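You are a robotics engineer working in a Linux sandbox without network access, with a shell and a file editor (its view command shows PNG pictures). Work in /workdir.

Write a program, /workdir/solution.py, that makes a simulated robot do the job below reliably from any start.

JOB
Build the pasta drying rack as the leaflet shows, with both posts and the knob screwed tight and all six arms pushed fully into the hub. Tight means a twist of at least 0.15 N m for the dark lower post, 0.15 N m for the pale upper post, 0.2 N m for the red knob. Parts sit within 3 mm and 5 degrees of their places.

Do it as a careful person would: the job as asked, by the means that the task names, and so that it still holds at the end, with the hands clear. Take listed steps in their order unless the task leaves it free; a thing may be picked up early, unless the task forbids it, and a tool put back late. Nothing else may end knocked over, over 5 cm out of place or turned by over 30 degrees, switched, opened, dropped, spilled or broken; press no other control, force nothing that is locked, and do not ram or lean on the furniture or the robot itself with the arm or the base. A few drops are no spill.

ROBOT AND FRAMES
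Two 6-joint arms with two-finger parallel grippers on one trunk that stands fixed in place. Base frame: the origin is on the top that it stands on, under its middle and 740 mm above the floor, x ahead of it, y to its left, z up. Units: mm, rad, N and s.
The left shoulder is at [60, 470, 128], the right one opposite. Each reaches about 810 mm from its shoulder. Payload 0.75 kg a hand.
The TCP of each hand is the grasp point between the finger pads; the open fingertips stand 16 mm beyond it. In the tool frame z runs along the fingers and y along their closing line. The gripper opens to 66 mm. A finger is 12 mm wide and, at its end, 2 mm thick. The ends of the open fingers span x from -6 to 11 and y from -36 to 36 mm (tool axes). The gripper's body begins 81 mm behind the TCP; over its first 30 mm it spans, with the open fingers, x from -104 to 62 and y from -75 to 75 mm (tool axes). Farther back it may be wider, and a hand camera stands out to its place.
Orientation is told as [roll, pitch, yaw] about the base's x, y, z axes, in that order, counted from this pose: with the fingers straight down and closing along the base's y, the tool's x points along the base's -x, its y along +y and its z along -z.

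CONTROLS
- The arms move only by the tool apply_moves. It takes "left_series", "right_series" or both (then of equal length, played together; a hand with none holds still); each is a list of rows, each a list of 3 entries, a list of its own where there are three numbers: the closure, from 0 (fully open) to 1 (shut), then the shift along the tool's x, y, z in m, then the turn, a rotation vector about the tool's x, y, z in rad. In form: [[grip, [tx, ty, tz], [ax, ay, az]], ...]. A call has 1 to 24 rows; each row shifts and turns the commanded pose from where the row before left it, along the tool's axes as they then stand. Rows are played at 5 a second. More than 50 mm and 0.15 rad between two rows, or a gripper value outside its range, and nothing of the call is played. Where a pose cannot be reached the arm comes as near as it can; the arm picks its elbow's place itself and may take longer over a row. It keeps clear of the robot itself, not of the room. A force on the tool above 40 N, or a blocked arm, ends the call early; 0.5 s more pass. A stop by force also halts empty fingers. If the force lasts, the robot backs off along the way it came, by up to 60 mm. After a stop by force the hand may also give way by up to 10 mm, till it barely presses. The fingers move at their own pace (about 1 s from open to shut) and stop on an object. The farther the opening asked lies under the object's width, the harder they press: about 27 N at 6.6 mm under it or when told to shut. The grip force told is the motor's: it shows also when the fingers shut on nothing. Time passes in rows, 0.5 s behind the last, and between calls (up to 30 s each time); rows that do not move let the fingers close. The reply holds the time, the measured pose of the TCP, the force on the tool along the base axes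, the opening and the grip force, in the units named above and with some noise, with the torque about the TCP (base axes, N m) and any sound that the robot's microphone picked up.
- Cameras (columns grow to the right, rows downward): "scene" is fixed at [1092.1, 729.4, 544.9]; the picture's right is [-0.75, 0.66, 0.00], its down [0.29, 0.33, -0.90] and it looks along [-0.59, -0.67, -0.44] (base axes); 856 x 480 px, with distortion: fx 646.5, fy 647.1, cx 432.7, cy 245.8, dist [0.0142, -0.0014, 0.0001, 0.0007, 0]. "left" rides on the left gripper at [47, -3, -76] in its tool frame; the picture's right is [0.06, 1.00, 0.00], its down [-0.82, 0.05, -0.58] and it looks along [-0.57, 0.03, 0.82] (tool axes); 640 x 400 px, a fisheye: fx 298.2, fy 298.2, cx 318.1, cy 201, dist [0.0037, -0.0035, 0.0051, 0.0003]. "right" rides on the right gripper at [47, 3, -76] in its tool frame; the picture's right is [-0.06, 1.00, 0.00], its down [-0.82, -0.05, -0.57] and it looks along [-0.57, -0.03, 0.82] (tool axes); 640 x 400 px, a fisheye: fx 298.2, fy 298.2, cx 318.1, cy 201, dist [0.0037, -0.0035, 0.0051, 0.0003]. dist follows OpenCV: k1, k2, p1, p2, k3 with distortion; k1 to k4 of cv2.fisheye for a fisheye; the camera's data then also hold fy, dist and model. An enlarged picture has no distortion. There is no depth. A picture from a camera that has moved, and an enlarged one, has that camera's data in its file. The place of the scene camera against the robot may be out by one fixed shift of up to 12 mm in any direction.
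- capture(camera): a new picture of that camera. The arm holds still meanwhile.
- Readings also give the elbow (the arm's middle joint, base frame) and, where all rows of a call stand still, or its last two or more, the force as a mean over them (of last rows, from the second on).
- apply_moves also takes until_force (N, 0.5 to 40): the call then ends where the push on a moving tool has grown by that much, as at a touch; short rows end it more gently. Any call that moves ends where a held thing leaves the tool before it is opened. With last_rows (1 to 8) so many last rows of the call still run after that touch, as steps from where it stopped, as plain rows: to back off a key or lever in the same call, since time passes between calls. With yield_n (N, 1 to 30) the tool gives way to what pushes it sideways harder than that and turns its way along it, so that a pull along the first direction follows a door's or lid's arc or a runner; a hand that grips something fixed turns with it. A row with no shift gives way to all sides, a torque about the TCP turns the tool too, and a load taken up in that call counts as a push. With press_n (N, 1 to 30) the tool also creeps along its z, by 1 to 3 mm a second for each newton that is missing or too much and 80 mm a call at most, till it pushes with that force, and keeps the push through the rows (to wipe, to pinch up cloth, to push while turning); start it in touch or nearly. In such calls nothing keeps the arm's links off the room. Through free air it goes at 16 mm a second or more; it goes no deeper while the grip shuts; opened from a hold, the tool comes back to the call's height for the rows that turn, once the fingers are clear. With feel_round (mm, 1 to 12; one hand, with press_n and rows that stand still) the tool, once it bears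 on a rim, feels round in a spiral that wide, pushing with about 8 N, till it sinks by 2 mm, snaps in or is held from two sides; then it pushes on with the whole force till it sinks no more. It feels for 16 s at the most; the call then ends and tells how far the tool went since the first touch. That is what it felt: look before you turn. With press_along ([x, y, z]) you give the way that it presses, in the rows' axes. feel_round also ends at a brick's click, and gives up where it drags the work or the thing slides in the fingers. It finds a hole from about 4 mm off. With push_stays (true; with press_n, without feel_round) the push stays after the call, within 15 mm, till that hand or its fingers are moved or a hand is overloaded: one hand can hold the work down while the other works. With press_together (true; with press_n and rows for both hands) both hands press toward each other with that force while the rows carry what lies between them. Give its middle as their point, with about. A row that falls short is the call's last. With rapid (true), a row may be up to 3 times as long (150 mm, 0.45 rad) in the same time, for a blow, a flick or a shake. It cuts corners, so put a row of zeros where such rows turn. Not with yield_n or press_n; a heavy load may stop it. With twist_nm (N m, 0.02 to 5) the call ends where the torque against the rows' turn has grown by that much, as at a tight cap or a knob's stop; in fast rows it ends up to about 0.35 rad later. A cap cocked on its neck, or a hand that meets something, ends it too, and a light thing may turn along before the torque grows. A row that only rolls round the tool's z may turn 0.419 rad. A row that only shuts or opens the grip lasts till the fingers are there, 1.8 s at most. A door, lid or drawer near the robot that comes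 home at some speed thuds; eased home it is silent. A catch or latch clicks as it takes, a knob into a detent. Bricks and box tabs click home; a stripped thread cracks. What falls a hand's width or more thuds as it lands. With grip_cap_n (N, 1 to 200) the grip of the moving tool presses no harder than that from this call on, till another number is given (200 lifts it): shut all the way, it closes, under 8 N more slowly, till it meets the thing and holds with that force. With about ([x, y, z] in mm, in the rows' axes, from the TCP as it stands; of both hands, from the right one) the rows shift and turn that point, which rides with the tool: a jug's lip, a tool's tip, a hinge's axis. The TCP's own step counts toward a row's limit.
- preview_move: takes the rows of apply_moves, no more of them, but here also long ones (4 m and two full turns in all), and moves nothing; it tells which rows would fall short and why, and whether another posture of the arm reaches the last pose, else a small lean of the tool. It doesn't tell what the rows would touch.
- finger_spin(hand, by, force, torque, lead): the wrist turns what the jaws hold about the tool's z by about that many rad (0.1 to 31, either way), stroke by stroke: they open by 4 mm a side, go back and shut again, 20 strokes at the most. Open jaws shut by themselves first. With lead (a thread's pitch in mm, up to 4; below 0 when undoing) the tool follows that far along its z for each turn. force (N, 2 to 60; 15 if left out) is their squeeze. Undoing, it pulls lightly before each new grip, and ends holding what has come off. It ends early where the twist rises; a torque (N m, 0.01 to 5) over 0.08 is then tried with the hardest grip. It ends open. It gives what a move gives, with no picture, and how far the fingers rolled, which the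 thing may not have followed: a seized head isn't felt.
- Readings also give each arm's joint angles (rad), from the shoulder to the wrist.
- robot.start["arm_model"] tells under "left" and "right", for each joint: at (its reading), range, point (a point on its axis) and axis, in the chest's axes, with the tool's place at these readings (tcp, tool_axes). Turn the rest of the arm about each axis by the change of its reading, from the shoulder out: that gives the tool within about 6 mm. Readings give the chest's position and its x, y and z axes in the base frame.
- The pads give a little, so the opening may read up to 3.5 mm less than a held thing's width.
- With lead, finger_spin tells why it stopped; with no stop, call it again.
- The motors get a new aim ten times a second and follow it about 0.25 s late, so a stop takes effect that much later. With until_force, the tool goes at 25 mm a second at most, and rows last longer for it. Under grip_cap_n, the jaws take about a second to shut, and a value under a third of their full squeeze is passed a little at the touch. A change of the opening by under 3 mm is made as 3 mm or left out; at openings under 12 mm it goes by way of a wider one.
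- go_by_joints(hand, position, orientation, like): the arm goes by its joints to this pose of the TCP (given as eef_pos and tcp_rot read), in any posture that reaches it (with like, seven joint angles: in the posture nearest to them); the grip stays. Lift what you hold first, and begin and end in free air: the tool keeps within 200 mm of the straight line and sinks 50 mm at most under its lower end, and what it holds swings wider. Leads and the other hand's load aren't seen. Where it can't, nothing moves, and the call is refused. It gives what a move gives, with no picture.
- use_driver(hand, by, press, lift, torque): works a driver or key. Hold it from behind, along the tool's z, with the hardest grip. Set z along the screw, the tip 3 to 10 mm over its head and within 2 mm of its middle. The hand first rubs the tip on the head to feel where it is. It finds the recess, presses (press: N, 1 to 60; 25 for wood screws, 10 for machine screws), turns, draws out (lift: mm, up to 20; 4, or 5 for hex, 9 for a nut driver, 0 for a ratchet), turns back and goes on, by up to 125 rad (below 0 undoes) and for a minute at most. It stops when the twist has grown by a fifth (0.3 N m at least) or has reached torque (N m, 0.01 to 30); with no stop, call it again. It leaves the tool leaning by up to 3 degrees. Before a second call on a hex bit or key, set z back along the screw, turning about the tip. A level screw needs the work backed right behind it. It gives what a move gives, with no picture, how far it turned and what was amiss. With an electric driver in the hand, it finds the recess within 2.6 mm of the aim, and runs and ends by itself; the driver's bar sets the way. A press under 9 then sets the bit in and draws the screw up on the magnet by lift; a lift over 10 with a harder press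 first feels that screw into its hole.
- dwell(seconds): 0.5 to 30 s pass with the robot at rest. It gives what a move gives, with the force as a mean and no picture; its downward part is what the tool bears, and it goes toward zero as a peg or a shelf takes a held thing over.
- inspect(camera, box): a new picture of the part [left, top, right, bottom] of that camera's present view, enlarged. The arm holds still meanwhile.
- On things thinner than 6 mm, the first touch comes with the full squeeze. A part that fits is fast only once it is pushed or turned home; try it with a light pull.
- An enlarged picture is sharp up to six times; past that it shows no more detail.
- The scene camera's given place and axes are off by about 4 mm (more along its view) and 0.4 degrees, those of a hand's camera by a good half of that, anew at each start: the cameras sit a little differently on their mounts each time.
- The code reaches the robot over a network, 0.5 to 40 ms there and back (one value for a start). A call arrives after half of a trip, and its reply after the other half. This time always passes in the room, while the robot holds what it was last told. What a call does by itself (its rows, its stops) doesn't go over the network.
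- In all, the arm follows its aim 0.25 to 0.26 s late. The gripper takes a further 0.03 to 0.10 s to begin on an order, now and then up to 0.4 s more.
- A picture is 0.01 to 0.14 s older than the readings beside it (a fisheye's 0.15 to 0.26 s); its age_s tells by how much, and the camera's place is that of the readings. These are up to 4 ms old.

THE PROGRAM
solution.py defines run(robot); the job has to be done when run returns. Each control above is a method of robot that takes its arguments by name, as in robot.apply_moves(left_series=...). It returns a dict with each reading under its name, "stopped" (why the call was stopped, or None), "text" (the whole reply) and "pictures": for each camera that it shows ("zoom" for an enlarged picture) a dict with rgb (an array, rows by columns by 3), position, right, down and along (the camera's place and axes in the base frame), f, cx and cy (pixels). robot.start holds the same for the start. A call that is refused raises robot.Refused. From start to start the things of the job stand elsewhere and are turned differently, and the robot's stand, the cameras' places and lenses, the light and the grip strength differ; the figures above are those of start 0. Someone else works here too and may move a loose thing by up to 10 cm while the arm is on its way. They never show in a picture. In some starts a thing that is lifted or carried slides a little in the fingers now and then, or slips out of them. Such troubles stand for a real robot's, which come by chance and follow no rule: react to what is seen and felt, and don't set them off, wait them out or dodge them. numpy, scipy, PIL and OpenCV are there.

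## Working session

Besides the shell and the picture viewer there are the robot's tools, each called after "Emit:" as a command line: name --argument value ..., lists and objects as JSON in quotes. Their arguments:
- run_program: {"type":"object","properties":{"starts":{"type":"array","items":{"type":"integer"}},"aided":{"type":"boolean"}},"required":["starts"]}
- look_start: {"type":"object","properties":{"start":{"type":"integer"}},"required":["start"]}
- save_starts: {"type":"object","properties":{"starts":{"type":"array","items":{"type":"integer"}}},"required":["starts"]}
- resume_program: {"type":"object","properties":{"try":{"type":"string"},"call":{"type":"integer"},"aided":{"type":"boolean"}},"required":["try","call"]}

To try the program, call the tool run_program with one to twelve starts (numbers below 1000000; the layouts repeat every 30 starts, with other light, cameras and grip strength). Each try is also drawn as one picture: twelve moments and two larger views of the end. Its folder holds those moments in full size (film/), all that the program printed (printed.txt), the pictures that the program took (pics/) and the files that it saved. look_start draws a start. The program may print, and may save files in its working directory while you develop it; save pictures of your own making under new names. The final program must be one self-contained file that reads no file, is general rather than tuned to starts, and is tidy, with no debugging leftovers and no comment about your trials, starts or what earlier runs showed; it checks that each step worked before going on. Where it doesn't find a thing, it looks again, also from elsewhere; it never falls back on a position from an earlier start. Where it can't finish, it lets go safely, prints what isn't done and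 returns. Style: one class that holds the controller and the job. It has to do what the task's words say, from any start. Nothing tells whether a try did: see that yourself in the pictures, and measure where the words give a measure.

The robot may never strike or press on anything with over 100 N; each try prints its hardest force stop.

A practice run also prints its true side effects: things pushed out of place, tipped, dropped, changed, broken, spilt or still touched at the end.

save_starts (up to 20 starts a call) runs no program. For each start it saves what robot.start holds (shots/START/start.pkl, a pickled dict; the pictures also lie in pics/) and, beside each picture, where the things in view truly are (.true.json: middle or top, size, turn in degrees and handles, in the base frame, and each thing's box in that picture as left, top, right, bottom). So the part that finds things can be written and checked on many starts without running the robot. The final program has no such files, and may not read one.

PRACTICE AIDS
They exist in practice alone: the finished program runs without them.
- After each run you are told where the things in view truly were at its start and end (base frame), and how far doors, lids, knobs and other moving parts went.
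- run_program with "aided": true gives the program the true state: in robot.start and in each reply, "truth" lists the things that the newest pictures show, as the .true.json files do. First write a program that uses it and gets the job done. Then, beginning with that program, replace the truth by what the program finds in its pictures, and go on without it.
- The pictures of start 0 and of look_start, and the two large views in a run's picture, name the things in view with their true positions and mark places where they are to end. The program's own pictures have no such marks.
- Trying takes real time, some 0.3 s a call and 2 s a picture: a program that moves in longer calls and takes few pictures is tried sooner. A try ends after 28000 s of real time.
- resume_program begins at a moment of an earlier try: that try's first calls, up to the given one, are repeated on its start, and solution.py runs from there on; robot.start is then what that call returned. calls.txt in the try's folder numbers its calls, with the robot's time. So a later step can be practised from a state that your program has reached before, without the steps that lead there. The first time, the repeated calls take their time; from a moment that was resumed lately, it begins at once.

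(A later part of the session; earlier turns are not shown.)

```bash
cd /workdir; cat src/l_look.py src/n_handle.py
```

```text
    # ------------------------------------------------------------ looking

    def make_camera(self, name, carriers, carrier_pose, shift, tilt):
        lens = make_view(self.robot.start["pictures"][name])
        mount = link(inv(carrier_pose) @ lens.told, self.belief)
        blur(mount, shift, tilt)
        return Record(name=name, links=carriers + [mount], lens=lens, table=table_colour(lens))

    def picture(self, camera, points=None, border=6.0):
        """A camera's whole picture, or an enlarged one of the points with a border (mm); None if they are out of it."""
        if points is None:
            view = make_view(self.call("capture", camera=camera.name)["pictures"][camera.name])
            if camera.table is None:
                camera.table = table_colour(view)
        else:
            box = self.box_round(camera, points, border)
            if box is None:
                return None
            view = make_view(self.call("inspect", camera=camera.name, box=box)["pictures"]["zoom"])
        view.links = camera.links
        return read_picture(view, self.scene.table if camera.table is None else camera.table)

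    @staticmethod
    def box_round(camera, points, border):
        lens, at = camera.lens, chained(camera.links)
        pixels = project(lens, at, points)
        shown = in_picture(lens, pixels) & (unit(points - at[:3, 3]) @ at[:3, 2] > 0.55)
        if shown.mean() < 0.15:
            return None
        size = np.array(lens.rgb.shape[1::-1], float)
        low, high = pixels[shown].min(0), pixels[shown].max(0)
        extent = high - low + 2 * border * lens.focal / np.median(norm(points[shown] - at[:3, 3], axis=1))
        if lens.model == "fisheye":
            extent = np.full(2, np.clip(extent.max(), 100, 340))
        else:
            extent = size * np.clip((extent / size).max(), 1 / 6, 1)
        corner = np.clip((low + high - extent) / 2, 0, size - extent)
        return np.r_[corner, corner + extent].round().astype(int).tolist()

    def look(self, bodies, views):
        """Fits the bodies to the views, leaving out those that the views contradict; returns those that were seen."""
        for arm in self.arms:
            let_wander(arm.joints, 0.95 * np.exp(-norm((arm.q - arm.last_seen) * [1, 1, 1, 1, 1, 0.3]) / 0.7))
            arm.last_seen = arm.q.copy()
        for camera in (self.scene, self.left.camera, self.right.camera):
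            blur(camera.links[-1], 0.04, 0.005)
        views, bodies = [view for view in views if view is not None], list(bodies)
        state = snapshot(self.belief)
        while bodies and views:
            fit(self.belief, views, bodies, self.screens())
            doubted = [b for b in bodies if not confirmed(b) and b.support[:, 1].max() >= 14]
            if not doubted:
                return [b for b in bodies if confirmed(b)]
            worst = min(doubted, key=lambda b: b.support[:, 0].sum() / (b.support[:, 1].sum() + 40))
            bodies.remove(worst)
            restore(self.belief, state)
            self.place_parts()
        return []

    def sees(self, body, views, with_them=()):
        return body in self.look([body, *with_them], views)

    @staticmethod
    def fingers(arm):
        return [part("finger", arm.joints, link(pose([0, side * arm.opening / 2, 0], np.diag([1, side, 1])))) for side in (-1, 1)]

    def screens(self):
        """All that is known to stand in the cameras' way."""
        return self.parts + self.fixtures + self.fingers(self.left) + self.fingers(self.right)

    def calibrate_mount(self, arm):
        """The fingertips in the hand's own picture tell where its camera sits."""
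        fingers = self.fingers(arm)
        tips = np.vstack([apply(finger.at, FINGERTIP) for finger in fingers])
        return len(self.look(fingers, [self.picture(arm.camera, tips)])) == 2

    def find(self, body, swept, others=(), tries=8):
        """Seeks a thing wherever it may rest in the swept views; the other views help to check it."""
        self.forget(body)
        known, views = self.parts + self.fixtures, [view for view in [*swept, *others] if view is not None]
        state, best = snapshot(self.belief), (0.0, None)
        for at in guesses([view for view in swept if view is not None], body.kind, known, tries):
            reset(body.links[0], at)
            body.at = at
            allow_for_rest(body, 10.0)
            fit(self.belief, views, [body], known)
            good, shown = body.support.sum(0)
            gain, points = np.sum([colour_gain(view, body, known) for view in views], axis=0)
            score = good / (shown + 10) * gain / (points + 10)
            free = all(distance(other, middle(body)) > 2 for other in known if other.kind != "tray" or body.kind == "tray")
            if confirmed(body) and free and good > 0.5 * shown and score > max(best[0], 0.35):
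                best = (score, snapshot(self.belief))
            restore(self.belief, state)
            self.place_parts()
        if best[1] is not None:
            restore(self.belief, best[1])
            self.remember(body)
        body.score = best[0]
        return best[1] is not None

    def remember(self, body):
        (self.parts if body.kind in NAMES else self.fixtures).append(body)
        self.place_parts()

    def forget(self, body):
        body.links = body.links[-1:]
        self.parts, self.fixtures = ([b for b in things if b is not body] for things in (self.parts, self.fixtures))

    def knows(self, body):
        return body in self.parts + self.fixtures

    def lookouts(self, arm):
        """Postures from which a hand's camera overlooks its half of the table."""
        places = [(340, 420, 250, 0, -10), (410, 300, 235, -60, -12), (500, 470, 220, -120, 12), (400, 400, 215, 45, 0)]
        return [inverse(arm, pose([x, y * arm.side, z], turn(EZ * rad(yaw * arm.side)) @ turn(EY * rad(pitch)) @ DOWN))[0]
                for x, y, z, yaw, pitch in places]

    def far_views(self):
        """The scene camera's enlarged pictures of the whole table."""
        return [self.picture(self.scene, np.array([[x, y, z] for x in (300, 690) for y in stretch for z in (0, 110)], float))
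                for stretch in ((130, 480), (-170, 170), (-480, -130))]

    def survey(self):
        """Finds everything on the table. Seeing the same things from all sides also tells each arm's errors."""
        for arm in self.arms:
            self.take_bearings(arm)
            self.calibrate_mount(arm)
            self.park(arm)
        whole, far = self.picture(self.scene), self.far_views()
        landmarks = [self.foot, *self.trays, self.leaflet]
        for body in landmarks:
            self.find(body, [whole], far)
        for arm in self.arms:
            for index, q in enumerate(self.lookouts(arm)):
                self.travel(arm, q)
                view = self.picture(arm.camera)
                trays = [b for b in self.trays if self.knows(b) and b.at[1, 3] * arm.side > 0]
                self.look(trays + [b for b in self.parts if index > 0 and (b.kind != "arm" or index > 1)], [view])
                for body in landmarks[:3] + [self.dark, self.hub, self.knob, self.pale] * (index > 0):
                    if not self.knows(body):
                        self.find(body, [view], far)
                for tray in trays * (index == 1):
                    self.lay_dowels(tray, [view, *far])
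            self.park(arm)
        if self.find(self.leaflet, [whole], far):
            self.left.leaflet = self.right.leaflet = self.leaflet

    def lay_dowels(self, tray, views):
        """Expects a wooden arm in each of a tray's cradles."""
        dowels = [b for b in self.dowels if not self.knows(b)][:3]
        for x, dowel in zip(CRADLES_X, dowels):
            reset(dowel.links[0], pose([x, 0, CRADLE_Z], frame(EY, EZ)))
            blur(dowel.links[0], (1.0, 5.0, 0.3), (0.2, 0.2, 0.7))
            dowel.links = tray.links + dowel.links
            self.remember(dowel)
        self.look(dowels, views)

    # ------------------------------------------------------------ taking and setting down

    def plan_grasp(self, arm, body, goals, way=15 * EZ):
        """The easiest free grasp of a part that also brings it to one of the goal poses, coming from that far beside
        it, with the hand's camera looking along that way; or None."""
        poses, widths, costs = (np.array(column) for column in zip(*grasps(body)))
        tools = body.at @ poses
        costs = costs + np.max([joints_for(arm, t)[1] for t in (tools, backed(tools, 45), lifted(tools, 25))], axis=0)
        usable = np.flatnonzero(np.isfinite(costs))
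        if not len(usable) or not len(goals):
            return None
        ends = goals[None] @ poses[usable, None]
        later = np.maximum(joints_for(arm, ends)[1], joints_for(arm, pose(way) @ ends)[1])
        later[ends[..., :3, 0] @ (way * [1, 1, 0]) < 0] = np.inf
        total = costs[usable] + later.min(1)
        for i in np.argsort(total)[:min(250, np.isfinite(total).sum())]:
            g = usable[i]
            opening = self.free_opening(arm, body, tools[g], widths[g])
            if opening and self.free_goal(arm, ends[i], later[i], widths[g] + 14, [body], 4) is not None:
                return Record(arm=arm, pose=poses[g], width=widths[g], opening=opening, cost=total[i])
        return None

    def free_opening(self, arm, body, tool, width):
        """An opening with which the fingers can get to a grasp and close there without meeting anything, or None."""
        way, best = joints_for(arm, np.array([backed(tool, length) for length in (0, 8, 18, 30, 45)]))[0], None
        for gap in np.minimum(width + np.arange(0, 25, 6), FULL_OPENING):
            if self.clearances(arm, way[:1], gap, without=[body])[0] < 1.4:
                break
            if gap > width + 5 and self.clearances(arm, way, gap).min() > 1.4:
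                best = gap
        return best if best and best >= min(width + 12, FULL_OPENING) else None

    def free_goal(self, arm, tools, costs, opening, without, most=40):
        """The index of the cheapest of the tool poses at which the hand is clear and can draw back, or None."""
        for i in np.argsort(costs)[:min(most, np.isfinite(costs).sum())]:
            way = joints_for(arm, np.array([tools[i], backed(tools[i], 20)]))[0]
            if self.clearances(arm, way, opening, without=without).min() > 2.0:
                return i
        return None

    def near_view(self, arm, *bodies):
        return self.picture(arm.camera, np.vstack([apply(b.at, skin(b.kind)) for b in bodies]), 14.0)

    def far_view(self, *bodies):
        return self.picture(self.scene, np.vstack([apply(b.at, skin(b.kind)) for b in bodies]), 14.0)

    def unsettle(self, body, shift, turn_by):
        """Allows for a loose part having been shifted and turned on what it rests on."""
        on_side = abs(body.at[2, 2]) < 0.9
        rock, tilt = (0.25 * shift, 0.25 * turn_by) if on_side else (0.1, 0.1)
        own, spin = body.links[-1], turn_by * (on_side or body.kind in ("hub", "tray"))
        blur(own, (shift, shift, rock), (tilt, tilt, spin), about=apply(own.at @ inv(body.at), middle(body)))

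    def take_stock(self):
        """Checks the loose things against new pictures, and seeks those that are not where they were. What is not found
        elsewhere is still taken to be in its old place."""
        for arm in self.arms:
            self.park(arm)
        far, fixed = self.far_views(), self.rack + [arm.load for arm in self.arms]
        for things in (self.trays, [self.foot, self.dark, self.pale, self.hub, self.knob, *self.dowels]):
            doubted = []
            for body in (b for b in things if self.knows(b) and b not in fixed):
                self.unsettle(body, 0.7, 0.4)
                if not self.sees(body, far) and body.support[:, 1].max() >= 25:
                    doubted.append((body, body.links))
            for body, _ in doubted:
                self.forget(body)
            for body in (b for b in things if not self.knows(b)):
                self.find(body, far)
                say('sought', body.kind, self.knows(body), middle(body))
            for body, links in (pair for pair in doubted if not self.knows(pair[0])):
                body.links = links
                self.remember(body)

    def locate(self, body):
        """Measures a loose part anew. If it is not where it was, all cameras seek it."""
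        if self.knows(body):
            self.unsettle(body, 3.0, 3.0)
            view = self.far_view(body)
            if self.find(body, [view]) if body is self.knob else self.sees(body, [view]):
                return
        self.forget(body)
        self.take_stock()
        if self.knows(body):
            return
        far, side = self.far_views(), np.sign(body.at[1, 3])
        for arm in sorted((arm for arm in self.arms if not arm.load), key=lambda arm: -arm.side * side):
            for q in self.lookouts(arm):
                if self.clearances(arm, [q], arm.asked)[0] > 20 and self.route(arm, q):
                    self.travel(arm, q)
                    if self.find(body, [self.picture(arm.camera)], far):
                        self.park(arm)
                        return
            self.park(arm)
        raise RuntimeError(f"the {NAMES[body.kind]} is not to be found")

    def grip(self, body, grasp):
        """Closes the fingers on a part; tells whether they hold it."""
        arm = grasp.arm
        arm.asked = grasp.opening
        self.travel(arm, self.solved(arm, backed(body.at @ grasp.pose, 45)))
        for gap, doubt in ((14, 4.0), (0, 1.0)):
            before = middle(body)
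            self.unsettle(body, doubt, doubt)
            if not self.sees(body, [self.near_view(arm, body)]):
                self.unsettle(body, 5.0, 3.0)
                if not self.sees(body, [self.picture(arm.camera), self.far_view(body)]):
                    self.forget(body)
                    return False
            way = joints_for(arm, np.array([backed(body.at @ grasp.pose, length) for length in (0, 14)]))
            if norm(middle(body) - before) > 14 or not np.isfinite(way[1]).all():
                return False
            self.slide(arm, backed(body.at @ grasp.pose, gap), 8.0, 1.2)
        self.set_fingers(arm, 0.0)
        if not grasp.width - 5 < arm.opening < grasp.width + 3:
            self.set_fingers(arm, grasp.opening)
            self.slide(arm, backed(arm.joints.at, 40))
            return False
        return True

    def attach(self, arm, body):
        """The closing fingers centre a part between them and turn its axis parallel to the pads."""
        hold, own = inv(arm.joints.at) @ body.at, body.links[-1]
        axis = hold[:3, 2]
        pinched = hold[:3, 3] - axis * (hold[:3, 3] @ axis)
        hold = shifted(turned(hold, swing(axis, unit(axis * [1, 0, 1])), pinched), -EY * pinched[1])
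        reset(own, hold)
        blur(own, (1.2, 0.4, 1.2), (1.0, 2.0, 1.0), about=np.zeros(3))
        body.links, arm.load = [arm.joints, own], body
        self.place_parts()

    def holds(self, arm):
        return arm.load is not None and arm.opening > 5.0

    def release(self, arm, opening, parent=None):
        """Opens the fingers; the part stays where it is, on its own or as a part of the parent."""
        body, own = arm.load, arm.load.links[-1]
        reset(own, body.at if parent is None else inv(parent.at) @ body.at)
        body.links, arm.load = [own] if parent is None else [*parent.links, own], None
        self.set_fingers(arm, opening)

    def look_at_load(self, arm, rack=()):
        """Measures how a part sits in the fingers, in which it may have slid, and the rack under it. Tells whether
        they were seen."""
        body = arm.load
        for shift, tilt in ((0.7, 1.0), (5.0, 8.0), (8.0, 16.0)):
            blur(body.links[-1], (shift, 0.1, shift), (0.2 * tilt, tilt, 0.2 * tilt), about=np.zeros(3))
            if rack:
                blur(self.foot.links[0], (shift, shift, 0.05), (0.03, 0.03, 0))
            points = np.vstack([apply(b.at, skin(b.kind)) for b in (body, *rack[-1:])])
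            points = points[points[:, 2] > body.at[2, 3] - 75] if rack else points
            views = [self.picture(camera, points, 14.0) for camera in (arm.camera, self.scene)]
            if not self.holds(arm):
                raise RuntimeError(f"the {NAMES[body.kind]} slipped out of the fingers")
            seen = self.look([body, *rack], views)
            if body in seen and len(seen) > bool(rack):
                return True
        return False

    def take(self, body, grasp):
        """Grips and lifts a part; tells whether the fingers got it."""
        arm = grasp.arm
        if not self.grip(body, grasp):
            self.park(arm)
            return False
        self.attach(arm, body)
        self.slide(arm, lifted(arm.joints.at, 25), 5.0)
        self.look_at_load(arm)
        return True

    def best_grasp(self, body, goals, way, arms):
        plans = [plan for plan in (self.plan_grasp(arm, body, goals, way) for arm in arms) if plan]
        return min(plans, key=lambda plan: plan.cost, default=None)

    def free_rests(self, body, arms):
        """Some poses, each with its rolls, in which a part would lie clear of everything and near one of the arms."""
        others, rests = [b for b in self.parts + self.fixtures if b is not body], []
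        for arm in arms:
            for place in np.mgrid[250:560:25, -475:476:25, 0:1].reshape(3, -1).T:
                toward = (arm.shoulder - place)[:2]
                for angle in rad(np.arange(-90, 91, 30)) if 230 < norm(toward) < 560 else ():
                    at = shifted(lying(body.kind, azimuth(toward) + angle), place + EZ * floor_under(others, place))
                    rests.append((at, abs(norm(toward) - 380) / 8))
        poses, costs = (np.array(column) for column in zip(*rests))
        points = skin(body.kind) @ poses[:, :3, :3].swapaxes(1, 2) + poses[:, None, :3, 3]
        points[..., 2] = points[..., 2].min(1, keepdims=True) + 12
        room = np.min([distance(b, points).min(1) for b in others], axis=0)
        best = []
        for at in (poses[i] for i in np.argsort(costs - np.minimum(room, 45)) if room[i] > 11):
            if len(best) < 28 and all(norm(at[:3, 3] - old[:3, 3]) > 70 or at[:3, 2] @ old[:3, 2] < 0.95 for old in best):
                best.append(at)
        return [spun(at, 6 if body is self.hub else 24) for at in best]

    def plan_transfer(self, body, goals, way, arms):
        """A grasp and the poses on the table from which the part can then be brought to one of the goals; or None."""
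        options = []
        for rests in self.free_rests(body, arms):
            first = self.best_grasp(body, rests, 15 * EZ, [arm for arm in self.arms if not arm.load])
            body.at = rests[0]
            second = first and self.best_grasp(body, goals, way, arms)
            self.place_parts()
            options += [(first.cost + second.cost, first, rests)] if second else []
            if len(options) == 5:
                break
        return min(options, key=lambda option: option[0])[1:] if options else None

    def fetch(self, body, choices, way=15 * EZ, arms=None):
        """Picks a part up so that it can be brought to a goal pose, from the first of several sets that allows it, and
        returns the arm that holds it. A part that lies awkwardly is first laid down in a better way."""
        arms = arms or self.arms
        self.take_stock()
        for _ in range(6):
            self.locate(body)
            grasp = next(filter(None, (self.best_grasp(body, goals, way, arms) for goals in choices)), None)
            say('grasp', body.kind, grasp and (grasp.arm.name, round(grasp.cost, 1), grasp.width, grasp.opening, round(np.degrees(np.arccos(-grasp.pose[2, 2]))), inv(grasp.pose)[:3, 3], (body.at @ grasp.pose)[2, :3]))
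            if grasp:
                if self.take(body, grasp):
                    return grasp.arm
                continue
            transfer = self.plan_transfer(body, choices[-1], way, arms)
            say('transfer', transfer and (transfer[0].arm.name, round(transfer[0].cost, 1), round(np.degrees(np.arccos(-transfer[0].pose[2, 2]))), transfer[1][0][:3, 3], transfer[1][0][:3, 2]))
            if not transfer:
                self.forget(body)
            elif self.take(body, transfer[0]):
                self.put_down(transfer[0].arm, transfer[1])
        raise RuntimeError(f"the {NAMES[body.kind]} cannot be picked up")

    def put_down(self, arm, goals):
        """Lays the load down at the handiest of the goal poses."""
        body, width = arm.load, arm.opening
        tools = goals @ inv(body.links[-1].at)
        costs = np.maximum(joints_for(arm, tools)[1], joints_for(arm, lifted(tools, 15))[1])
        best = self.free_goal(arm, tools, costs + 2 * np.abs(tools[:, 2, 1]), width + 14, [body], 150)
        if best is None:
            raise RuntimeError(f"there is no free place for the {NAMES[body.kind]}")
        self.travel(arm, self.solved(arm, lifted(tools[best], 15)))
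        self.look_at_load(arm)
        tool = goals[best] @ inv(body.links[-1].at)
        self.slide(arm, lifted(tool, 4), 5.0, 1.2)
        self.lower(arm, lifted(tool, -2.0))
        self.release(arm, width + 16)
        reset(body.links[-1], goals[best])
        allow_for_rest(body, 5.0)
        self.slide(arm, backed(arm.joints.at, 20), 8.0)
        self.park(arm)

    def lower(self, arm, tool, stride=2.5, times=1):
        """Slides toward a pose against some resistance, harder each time, but learns nothing lasting from that."""
        lead = arm.lead
        for _ in range(times):
            if self.glide([(arm, self.line(arm, tool))], stride):
                break
        arm.lead = lead
```

```bash
cd /workdir; cat src/p_rack.py src/f_grasps.py src/a_head.py
```

```text
    # ------------------------------------------------------------ the place of the rack

    def site_cost(self, site):
        """How awkward the work on a rack at this site would be."""
        costs = [ease_at(arm, site + np.outer(heights, EZ)) for arm, heights in ((self.left, (200, 290)), (self.right, (100, 300)))]
        spokes = [ease_at(arm, [site + EZ * 227 + heading(rad(a)) * 130 * arm.side for a in (50, 110)]) for arm in self.arms]
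        return np.minimum(np.r_[costs, spokes], 25).sum() + 6 * np.exp(-self.foot_room(site) / 15)

    def foot_room(self, site):
        """The gap between a foot at this site and the nearest thing that is not part of the rack."""
        gaps = [tray_distance(apply(inv(b.at), site)) if b.kind == "tray" else distance(b, site + EZ * 12)
                for b in self.parts + self.fixtures if b not in self.rack]
        return min(gaps + [700 - site[0]]) - SPAN["foot"][2]

    def best_sites(self):
        """Sites to which the foot has a free straight way, the best first, with what is gained by going there."""
        here = self.foot.at[:3, 3]
        room = min(self.foot_room(here) - 1, 10)
        sites = [site for site in np.mgrid[350:540:20, -120:121:20, 0:1].reshape(3, -1).T + EZ * here[2]
                 if min(self.foot_room(here + (site - here) * s) for s in np.linspace(0.1, 1, 10)) > room]
        now = self.site_cost(here)
        return sorted(((now - self.site_cost(site), site) for site in sites), key=lambda pair: -pair[0])

    def place_foot(self):
        """Draws the foot by its stud to where both hands can work on the rack."""
        for _ in range(9):
            self.locate(self.foot)
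            choices = [(gain, site) for gain, site in self.best_sites() if gain > 1.5]
            plans = (self.plan_drag(site) for _, site in choices[:8] + choices[8::6])
            plan = next((plan for plan in plans if plan is not None), None)
            if plan is None:
                return
            self.drag(*plan)

    def plan_drag(self, site):
        way = site - self.foot.at[:3, 3]
        options = [(arm, tool, cost) for arm in self.arms for tool, _, cost in grasps(self.foot)]
        totals = [cost + joints_for(arm, np.array([backed(self.foot.at @ tool, 45)] + [
            shifted(self.foot.at @ tool, way * s) for s in np.linspace(0, 1, 6)]))[1].max() for arm, tool, cost in options]
        for i in np.argsort(totals)[:min(40, np.isfinite(totals).sum())]:
            arm, tool = options[i][0], self.foot.at @ options[i][1]
            ends = [backed(end, length) for end in (tool, shifted(tool, way)) for length in (0, 20, 45)]
            path = [shifted(tool, way * s) for s in np.linspace(0, 1, 8)]
            if (self.clearances(arm, joints_for(arm, np.array(ends[:3]))[0], 30).min() > 1.0
                    and self.clearances(arm, joints_for(arm, np.array(path + ends[3:]))[0], 30, without=self.rack).min() > 3):
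                return Record(arm=arm, pose=options[i][1], width=8, opening=30), site
        return None

    def drag(self, grasp, site):
        arm, foot = grasp.arm, self.foot
        if self.grip(foot, grasp):
            start, way = arm.joints.at, site - foot.at[:3, 3]
            self.lower(arm, shifted(start, way), 8.0, 3)
            self.relax(arm)
            moved = (arm.joints.at - start)[:3, 3] * [1, 1, 0]
            self.set_fingers(arm, grasp.opening)
            reset(foot.links[0], shifted(foot.at, moved))
            blur(foot.links[0], (6, 6, 0.5), (0.15, 0.15, 0))
            self.place_parts()
            self.slide(arm, backed(lifted(arm.joints.at, 3), 40))
            self.sees(foot, [self.near_view(arm, foot), self.far_view(foot)])
        self.park(arm)

    # ------------------------------------------------------------ stacking and screwing

    def look_at_rack(self, arm, body):
        """Measures the rack's upper end anew, with the part that is on top."""
        stack = self.rack[-3:]
        for doubt in (1.5, 11.0):
            blur(self.foot.links[0], (doubt, doubt, 0.05), (0.03, 0.03, 0))
            top = apply(body.at, [0, 0, SPAN[body.kind][1]])
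            window = top + np.array([[x, y, z] for x in (-22, 22) for y in (-22, 22) for z in (-60, 35)])
            if body in self.look(stack, [self.picture(arm.camera, window), self.picture(self.scene, window)]):
                return
        raise RuntimeError(f"the {NAMES[body.kind]} is not seen on the rack")

    def height_over_seat(self, body):
        return (inv(self.foot.at) @ body.at)[2, 3] - SEATS[body.kind][0] - self.rise

    def sits_on_stud(self, body, axes=np.eye(3)):
        """Looks whether a part that is out of the hand rests on the rack's stud, and if so counts it to the rack."""
        self.forget(body)
        own = body.links[-1]
        reset(own, pose(EZ * (SEATS[body.kind][0] + self.rise + THREADS[body.kind]), axes))
        blur(own, (0.3, 0.3, 1.5), (0.5, 0.5, 8 * (body is self.hub)))
        blur(self.foot.links[0], (1.0, 1.0, 0.05), (0.03, 0.03, 0))
        body.links = [*self.foot.links, own]
        self.remember(body)
        views = [self.near_view(arm, body) for arm in self.arms if norm((arm.joints.at - body.at)[:3, 3]) < 200]
        seen = self.sees(body, views + [self.far_view(body)], self.rack[-2:])
        say('sits', seen, self.height_over_seat(body), own.at[:2, 3], np.degrees(own.at[:2, 2]))
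        if seen and self.height_over_seat(body) < THREADS[body.kind] + 3:
            self.rack.append(body)
        else:
            self.forget(body)
        return body in self.rack

    def set_on_stud(self, arm):
        """Lowers the load onto the rack's stud and lets go of it there."""
        body, name = arm.load, NAMES[arm.load.kind]
        seat, tip = np.array(SEATS[body.kind]) + self.rise
        rest, hold = seat + THREADS[body.kind], body.links[-1]
        goals = self.foot.at @ seat_poses(body.kind)
        tools = goals @ inv(hold.at)
        costs = np.maximum(joints_for(arm, tools)[1], joints_for(arm, lifted(tools, tip + 16 - rest))[1])
        best = self.free_goal(arm, tools, costs, arm.opening + 14, [body])
        if best is None:
            self.put_down(arm, np.vstack(self.free_rests(body, [arm])))
            raise RuntimeError(f"the {name} cannot be brought to its place as it is held")
        axes = (inv(self.foot.at) @ goals[best])[:3, :3]

        def tool_at(height):
            return self.foot.at @ pose(EZ * height, axes) @ inv(hold.at)

        def look():
            if not self.look_at_load(arm, self.rack):
                raise RuntimeError(f"the {name} is not seen over its stud")

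        self.travel(arm, self.solved(arm, tool_at(tip + 16)))
        for _ in range(5):
            for height in (tip + 5, tip + 3):
                look()
                self.slide(arm, tool_at(height), 5.0, 0.7, hold.at[:3, 3])
            say('hover', (inv(self.foot.at) @ body.at)[:3, 3], np.degrees(body.at[:2, 2]))
            self.lower(arm, tool_at(rest - 3))
            look()
            say('down', (inv(self.foot.at) @ body.at)[:3, 3], np.degrees(body.at[:2, 2]), arm.force)
            if self.height_over_seat(body) < rest - seat + min(2.5, (tip - rest) / 2):
                break
            self.slide(arm, lifted(arm.joints.at, tip + 8 - seat - self.height_over_seat(body)), 4.0)
        else:
            raise RuntimeError(f"the {name} does not go onto its stud")
        self.release(arm, arm.opening + 20)
        self.slide(arm, backed(arm.joints.at, 25), 8.0)
        if not self.sits_on_stud(body, axes):
            raise RuntimeError(f"the {name} did not stay on its stud")

    def mount(self, body):
        """Gets a part onto the rack from wherever it is."""
        self.locate(self.foot)
        if self.knows(body) or not self.sits_on_stud(body):
            holder = next((arm for arm in self.arms if arm.load is body), None)
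            if holder:
                self.look_at_load(holder)
            self.set_on_stud(holder or self.fetch(body, [self.foot.at @ seat_poses(body.kind)]))

    def plan_stroke(self, body):
        """The arm and the tool poses, from the part's collar, of the best clockwise stroke."""
        height, width = COLLARS[body.kind]
        collar, options = pose(apply(body.at, EZ * height)), []
        for arm in self.arms:
            q, costs = joints_for(arm, collar @ CONES)
            costs = np.maximum(costs, joints_for(arm, backed(collar @ CONES, 8))[1])
            for t, up in np.ndindex(costs.shape[:2]):
                usable = costs[t, up] < 5.5
                if usable.sum() > 5:
                    usable[usable] = self.clearances(arm, q[t, up, usable], width + 24, without=[body]) > 5
                joined = usable & np.roll(usable, 1) & (np.abs(q[t, up] - np.roll(q[t, up], 1, 0)).max(1) < 0.5)
                for first in np.flatnonzero(usable & ~joined):
                    steps = (first + np.arange(STEPS)) % STEPS
                    steps = steps[:1 + np.argmin(np.r_[joined[steps[1:]], False])]
                    options.append(((len(steps) - 1) / (1 + TILTS[t] / 40), arm, CONES[t, up, steps]))
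        worth, arm, tools = max(options, key=lambda option: option[0], default=(0, None, None))
        if worth < 2.5:
            raise RuntimeError(f"no hand can turn the {NAMES[body.kind]}")
        return arm, tools

    def hold_foot(self, arm, beside):
        """Presses a fingertip on the foot, clear of the other arm's postures; tells whether a way was found."""
        places = [pose(self.foot.at[:3, 3] + heading(rad(a) * arm.side) * 52 + EZ * 25) for a in range(40, 181, 20)]
        tools = (np.array(places)[:, None] @ backed(CONES[2:].reshape(-1, 4, 4), 13)).reshape(-1, 4, 4)
        tilts = np.arccos(-tools[:, 2, 2])
        apart = norm((backed(tools, 110) - self.foot.at)[:, :2, 3], axis=1)
        costs = np.maximum(joints_for(arm, lifted(tools, -15))[1], joints_for(arm, lifted(tools, 25))[1])
        costs += tilts ** 2 + 8 * np.exp(-apart / 50)
        order = np.argsort(costs)[:np.isfinite(costs).sum()]
        for some in (order[first:first + 20] for first in range(0, len(order), 20)):
            room = np.min([self.clearances(arm, joints_for(arm, lifted(tools[some], z))[0], 0, None, [self.foot], beside)
                           for z in (0, 25)], axis=0)
            if room.max() > 11:
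                tool = tools[some[np.argmax(room > 11)]]
                self.set_fingers(arm, 0.0)
                self.travel(arm, self.solved(arm, lifted(tool, 22)))
                self.slide(arm, lifted(tool, 6), 8.0, 3.0)
                self.lower(arm, lifted(tool, -16), 5.0)
                return True
        return False

    def turn_once(self, arm, tools, opening):
        """Grips at the first of the tool poses, goes through the others, lets go and returns."""
        if norm((arm.joints.at - tools[0])[:3, 3]) > 2.2:
            self.slide(arm, tools[0], 6.0, 2.2)
        lead, arm.asked = arm.lead, 0.0
        self.glide([(arm, list(self.solved(arm, tools[1:])))], 15.0)
        say('  end', arm.joints.at[:3, 3] - tools[-1][:3, 3], 'T', arm.torque, 'F', arm.force, arm.opening)
        arm.lead, arm.asked = lead, opening
        self.glide([(arm, list(self.solved(arm, tools[::-1])))], 20.0)

    def screw_tight(self, body):
        """Turns a part, stroke by stroke, till it goes down no more and the fingers have slipped on it."""
        height, width = COLLARS[body.kind]
        self.locate(self.foot)
        arm, stroke = self.plan_stroke(body)
        say('stroke', arm.name, len(stroke), np.degrees(np.arccos(-stroke[0][2, 2])))

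        def tools():
            poses = pose(apply(body.at, EZ * height)) @ stroke
            poses = poses[np.isfinite(joints_for(arm, poses)[1])]
            if len(poses) < max(3, len(stroke) / 2):
                raise RuntimeError(f"the {NAMES[body.kind]} has got out of reach")
            return poses

        self.park(arm.other)
        arm.asked = width + 24
        self.travel(arm, self.solved(arm, backed(tools()[0], 8)))
        self.look_at_rack(arm, body)
        held = self.hold_foot(arm.other, self.solved(arm, tools())[::2])
        say('held', held, arm.other.force, arm.other.joints.at[:3, 3])
        self.look_at_rack(arm, body)
        advance, gap, futile = PITCH * (len(stroke) - 1) / STEPS, self.height_over_seat(body), 0
        for _ in range(int(THREADS[body.kind] / advance) + 10):
            count = int(np.clip((gap - 0.5) / advance, 2, 3)) if held else 1
            for _ in range(count):
                self.turn_once(arm, tools(), width + 24)
            blur(body.links[-1], (0.1, 0.1, 2.0), (0.1, 0.1, 0))
            self.look_at_rack(arm, body)
            gap, before = self.height_over_seat(body), gap
            say('gap', count, gap, self.foot.at[:3, 3], body.links[-1].at[:2, 3], np.degrees(body.links[-1].at[:2, 2]))
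            futile = futile + count if gap < 1.5 and before - gap < 0.4 * advance * count else 0
            if futile >= 2:
                break
        else:
            raise RuntimeError(f"the {NAMES[body.kind]} does not go down its thread")
        self.rise += gap
        if held:
            self.slide(arm.other, lifted(arm.other.joints.at, 25), 6.0)
            self.park(arm.other)
        self.park(arm)

# ---------------------------------------------------------------- ways of holding the parts

# Where a part is gripped: height on its axis, width there, angles between the hand and that axis (degrees), and how far
# toward the fingertips the axis may pass (mm).
SLANTS = (25, 35, 45, 55, 65)
GRIPS = {
    "foot": [(33.5, 8, (10, 20, 30, 40, 50, 57, 63), (8, 11))],
    "dark": [(96, 32, (0,), (0,)), (60, 29, SLANTS[1:] + (80, 100, 120), (0, 6, 10))],
    "pale": [(111, 12, (0,) + SLANTS, (2, 7, 11)), (44, 24, (55, 65, 75, 90, 105, 120), (2, 7, 11))],
    "knob": [(22, 34, (0,), (0,)), (23, 34, SLANTS + (80, 100), (0, 5, 9)), (6, 24, (115, 125, 135, 145), (9, 11))],
    "hub": [(33.5, 30, (0, 15, 25, 35, 45, 55), (11,)), (13, 60, (125, 140, 155), (3,))],
    "arm": [(along, 12, (70,) if along > 0 else (110,), (1, 6, 11, 13.5)) for along in (-14, 14)],
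}
PAD_X, STEPS = 3.0, 48


def grasps(body):
    """Tool poses in the part's frame, with their widths and costs."""
    up, found = body.at[2, :3], []
    for height, width, angles, depths in GRIPS[body.kind]:
        for angle in angles:
            if width == 2 * HUB_FLAT:
                arounds = rad(np.arange(30, 390, 60))
            elif abs(up[2]) < 0.9 and angle:
                arounds = azimuth(up) + rad(np.arange(-30, 31, 7.5))
            else:
                arounds = rad(np.arange(0, 360, 15))
            for around in arounds:
                z = -np.cos(rad(angle)) * EZ - np.sin(rad(angle)) * heading(around)
                for y in (heading(around + np.pi / 2), heading(around - np.pi / 2))[:2 if angle else 1]:
                    axes = np.column_stack([np.cross(y, z), y, z])
                    if z @ up < -0.42 and abs(y @ up) < 0.4 and (body.kind != "arm" or axes[2, 0] * height > 0):
                        found += [(pose(EZ * height - axes @ [PAD_X * (angle > 0), 0, depth], axes), width,
                                   0.06 * (depth - depths[0]) + 3 * abs(y @ up) + 1.5 * (1 + z @ up)) for depth in depths]
    return found


def backed(tools, length):
    """The poses drawn back along the fingers."""
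    return tools @ pose(-EZ * length)


def lifted(tools, height):
    return pose(EZ * height) @ tools


def spun(at, count=24):
    """A pose turned about its own z in even steps."""
    return np.array([at @ pose(r=turn(EZ * 2 * np.pi * k / count)) for k in range(count)])


def cone(tilt, count=STEPS):
    """Tool poses that grip an upright axis at the origin with that tilt: clockwise from above, for both ways up."""
    z = np.array([np.sin(rad(tilt)), 0, -np.cos(rad(tilt))])
    first = [pose(r=np.column_stack([np.cross(y, z), y, z])) @ pose([-PAD_X * (tilt > 0), 0, -3]) for y in (EY, -EY)]
    return np.array([[pose(r=turn(-EZ * 2 * np.pi * k / count)) @ tool for k in range(count)] for tool in first])


TILTS = np.array([0, 8, 16, 24, 32, 40, 48, 56])
CONES = np.array([cone(tilt) for tilt in TILTS])
# On the finished rack: the height of each part's underside, and of the stud's tip that it goes onto.
SEATS = {"dark": (24.0, 37.0), "pale": (124.0, 137.0), "hub": (214.0, 261.0), "knob": (250.0, 261.0)}
# Where a part is gripped for screwing it: height on it and width.
COLLARS = {"dark": (96.0, 32.0), "pale": (89.0, 30.0), "knob": (23.0, 34.0)}
# How far over its seat a part comes to rest before it is screwed down.
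THREADS = {"dark": 5.6, "pale": 5.6, "hub": 0.0, "knob": 8.1}
PITCH = 1.25


def seat_poses(kind):
    """The poses, in the foot's frame, in which a part may be set on the rack. The hub's holes face the two hands."""
    angles = [40 + 60 * k + off for k in range(6) for off in (-12, 0, 12)] if kind == "hub" else np.arange(0, 360, 7.5)
    return np.array([pose(EZ * (SEATS[kind][0] + THREADS[kind]), turn(EZ * rad(a))) for a in angles])


def ease_at(arm, points):
    """How awkward the handiest grip of an upright axis is at each of the points."""
    tools = np.array([pose(p) for p in points])[:, None, None, None] @ CONES[:, :, ::3]
    return (joints_for(arm, tools)[1].min((2, 3)) + (TILTS / 32) ** 2).min(1)


# The spot on the side of the shut fingers that pushes on a wooden arm's end, and the force (N) that drives it home.
PUSHER, PUSH = np.array([-5.2, 0.0, 1.0]), 30
# The spot between the pads that grips a wooden arm on the rack, and how far from the hub's axis it does so.
PINCH, PINCH_REACH = np.array([PAD_X, 0.0, 2.0]), 115.0
# The bearing of the hole that the left hand fills; rolls about a wooden arm's axis, of itself and (degrees) of the hand.
FACING, TWIST_STEP = rad(100), rad(27)
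ROLLS, LEANS = rad(np.arange(-180, 180, 3)), np.arange(-60, 61, 10)
"""Builds the pasta drying rack with two soft arms, guided by fitting the parts' outlines to camera pictures."""
from types import SimpleNamespace as Record

import cv2
import numpy as np
from scipy.spatial import ConvexHull, cKDTree
from scipy.spatial.transform import Rotation

EX, EY, EZ = np.eye(3)
DOWN = np.diag([-1.0, 1.0, -1.0])
rad = np.radians
norm = np.linalg.norm


# ---------------------------------------------------------------- poses (4 x 4 matrices, mm)

def unit(v):
    return v / (norm(v, axis=-1, keepdims=True) + 1e-12)


def turn(v):
    """Rotation matrix of a rotation vector."""
    angle = float(np.sqrt(v[0] * v[0] + v[1] * v[1] + v[2] * v[2]))
    if angle < 1e-12:
        return np.eye(3)
    k = np.array([[0, -v[2], v[1]], [v[2], 0, -v[0]], [-v[1], v[0], 0]]) / angle
    return np.eye(3) + np.sin(angle) * k + (1 - np.cos(angle)) * k @ k


def rotvec(r):
    return Rotation.from_matrix(r[:3, :3]).as_rotvec()


def pose(p=(0, 0, 0), r=None):
    t = np.eye(4)
    t[:3, 3] = p
    if r is not None:
        t[:3, :3] = r
    return t


def inv(t):
    return pose(-t[:3, :3].T @ t[:3, 3], t[:3, :3].T)


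def apply(t, points):
    return np.asarray(points, float) @ t[:3, :3].T + t[:3, 3]


def shifted(t, d):
    return pose(t[:3, 3] + d, t[:3, :3])


def turned(t, v, about):
    """The pose t turned by the rotation vector v about a point, all in the base frame."""
    r = turn(v)
    return pose(r @ (t[:3, 3] - about) + about, r @ t[:3, :3])


def swing(a, b):
    """The shortest rotation vector that takes direction a to direction b."""
    axis = np.cross(a, b)
    return unit(axis) * np.arctan2(norm(axis), np.dot(a, b))


def frame(z, x):
    """Axes with the given z and an x as near as possible to the given one."""
    z = unit(np.asarray(z, float))
    y = unit(np.cross(z, x))
    return np.stack([np.cross(y, z), y, z], -1)


def heading(angle):
    return np.array([np.cos(angle), np.sin(angle), 0.0])


def azimuth(v):
    return float(np.arctan2(v[1], v[0]))


def wrap(angle, period=2 * np.pi):
    return (angle + period / 2) % period - period / 2


def blend(a, b, s):
    return pose(a[:3, 3] + s * (b[:3, 3] - a[:3, 3]), a[:3, :3] @ turn(s * rotvec(a[:3, :3].T @ b[:3, :3])))
```

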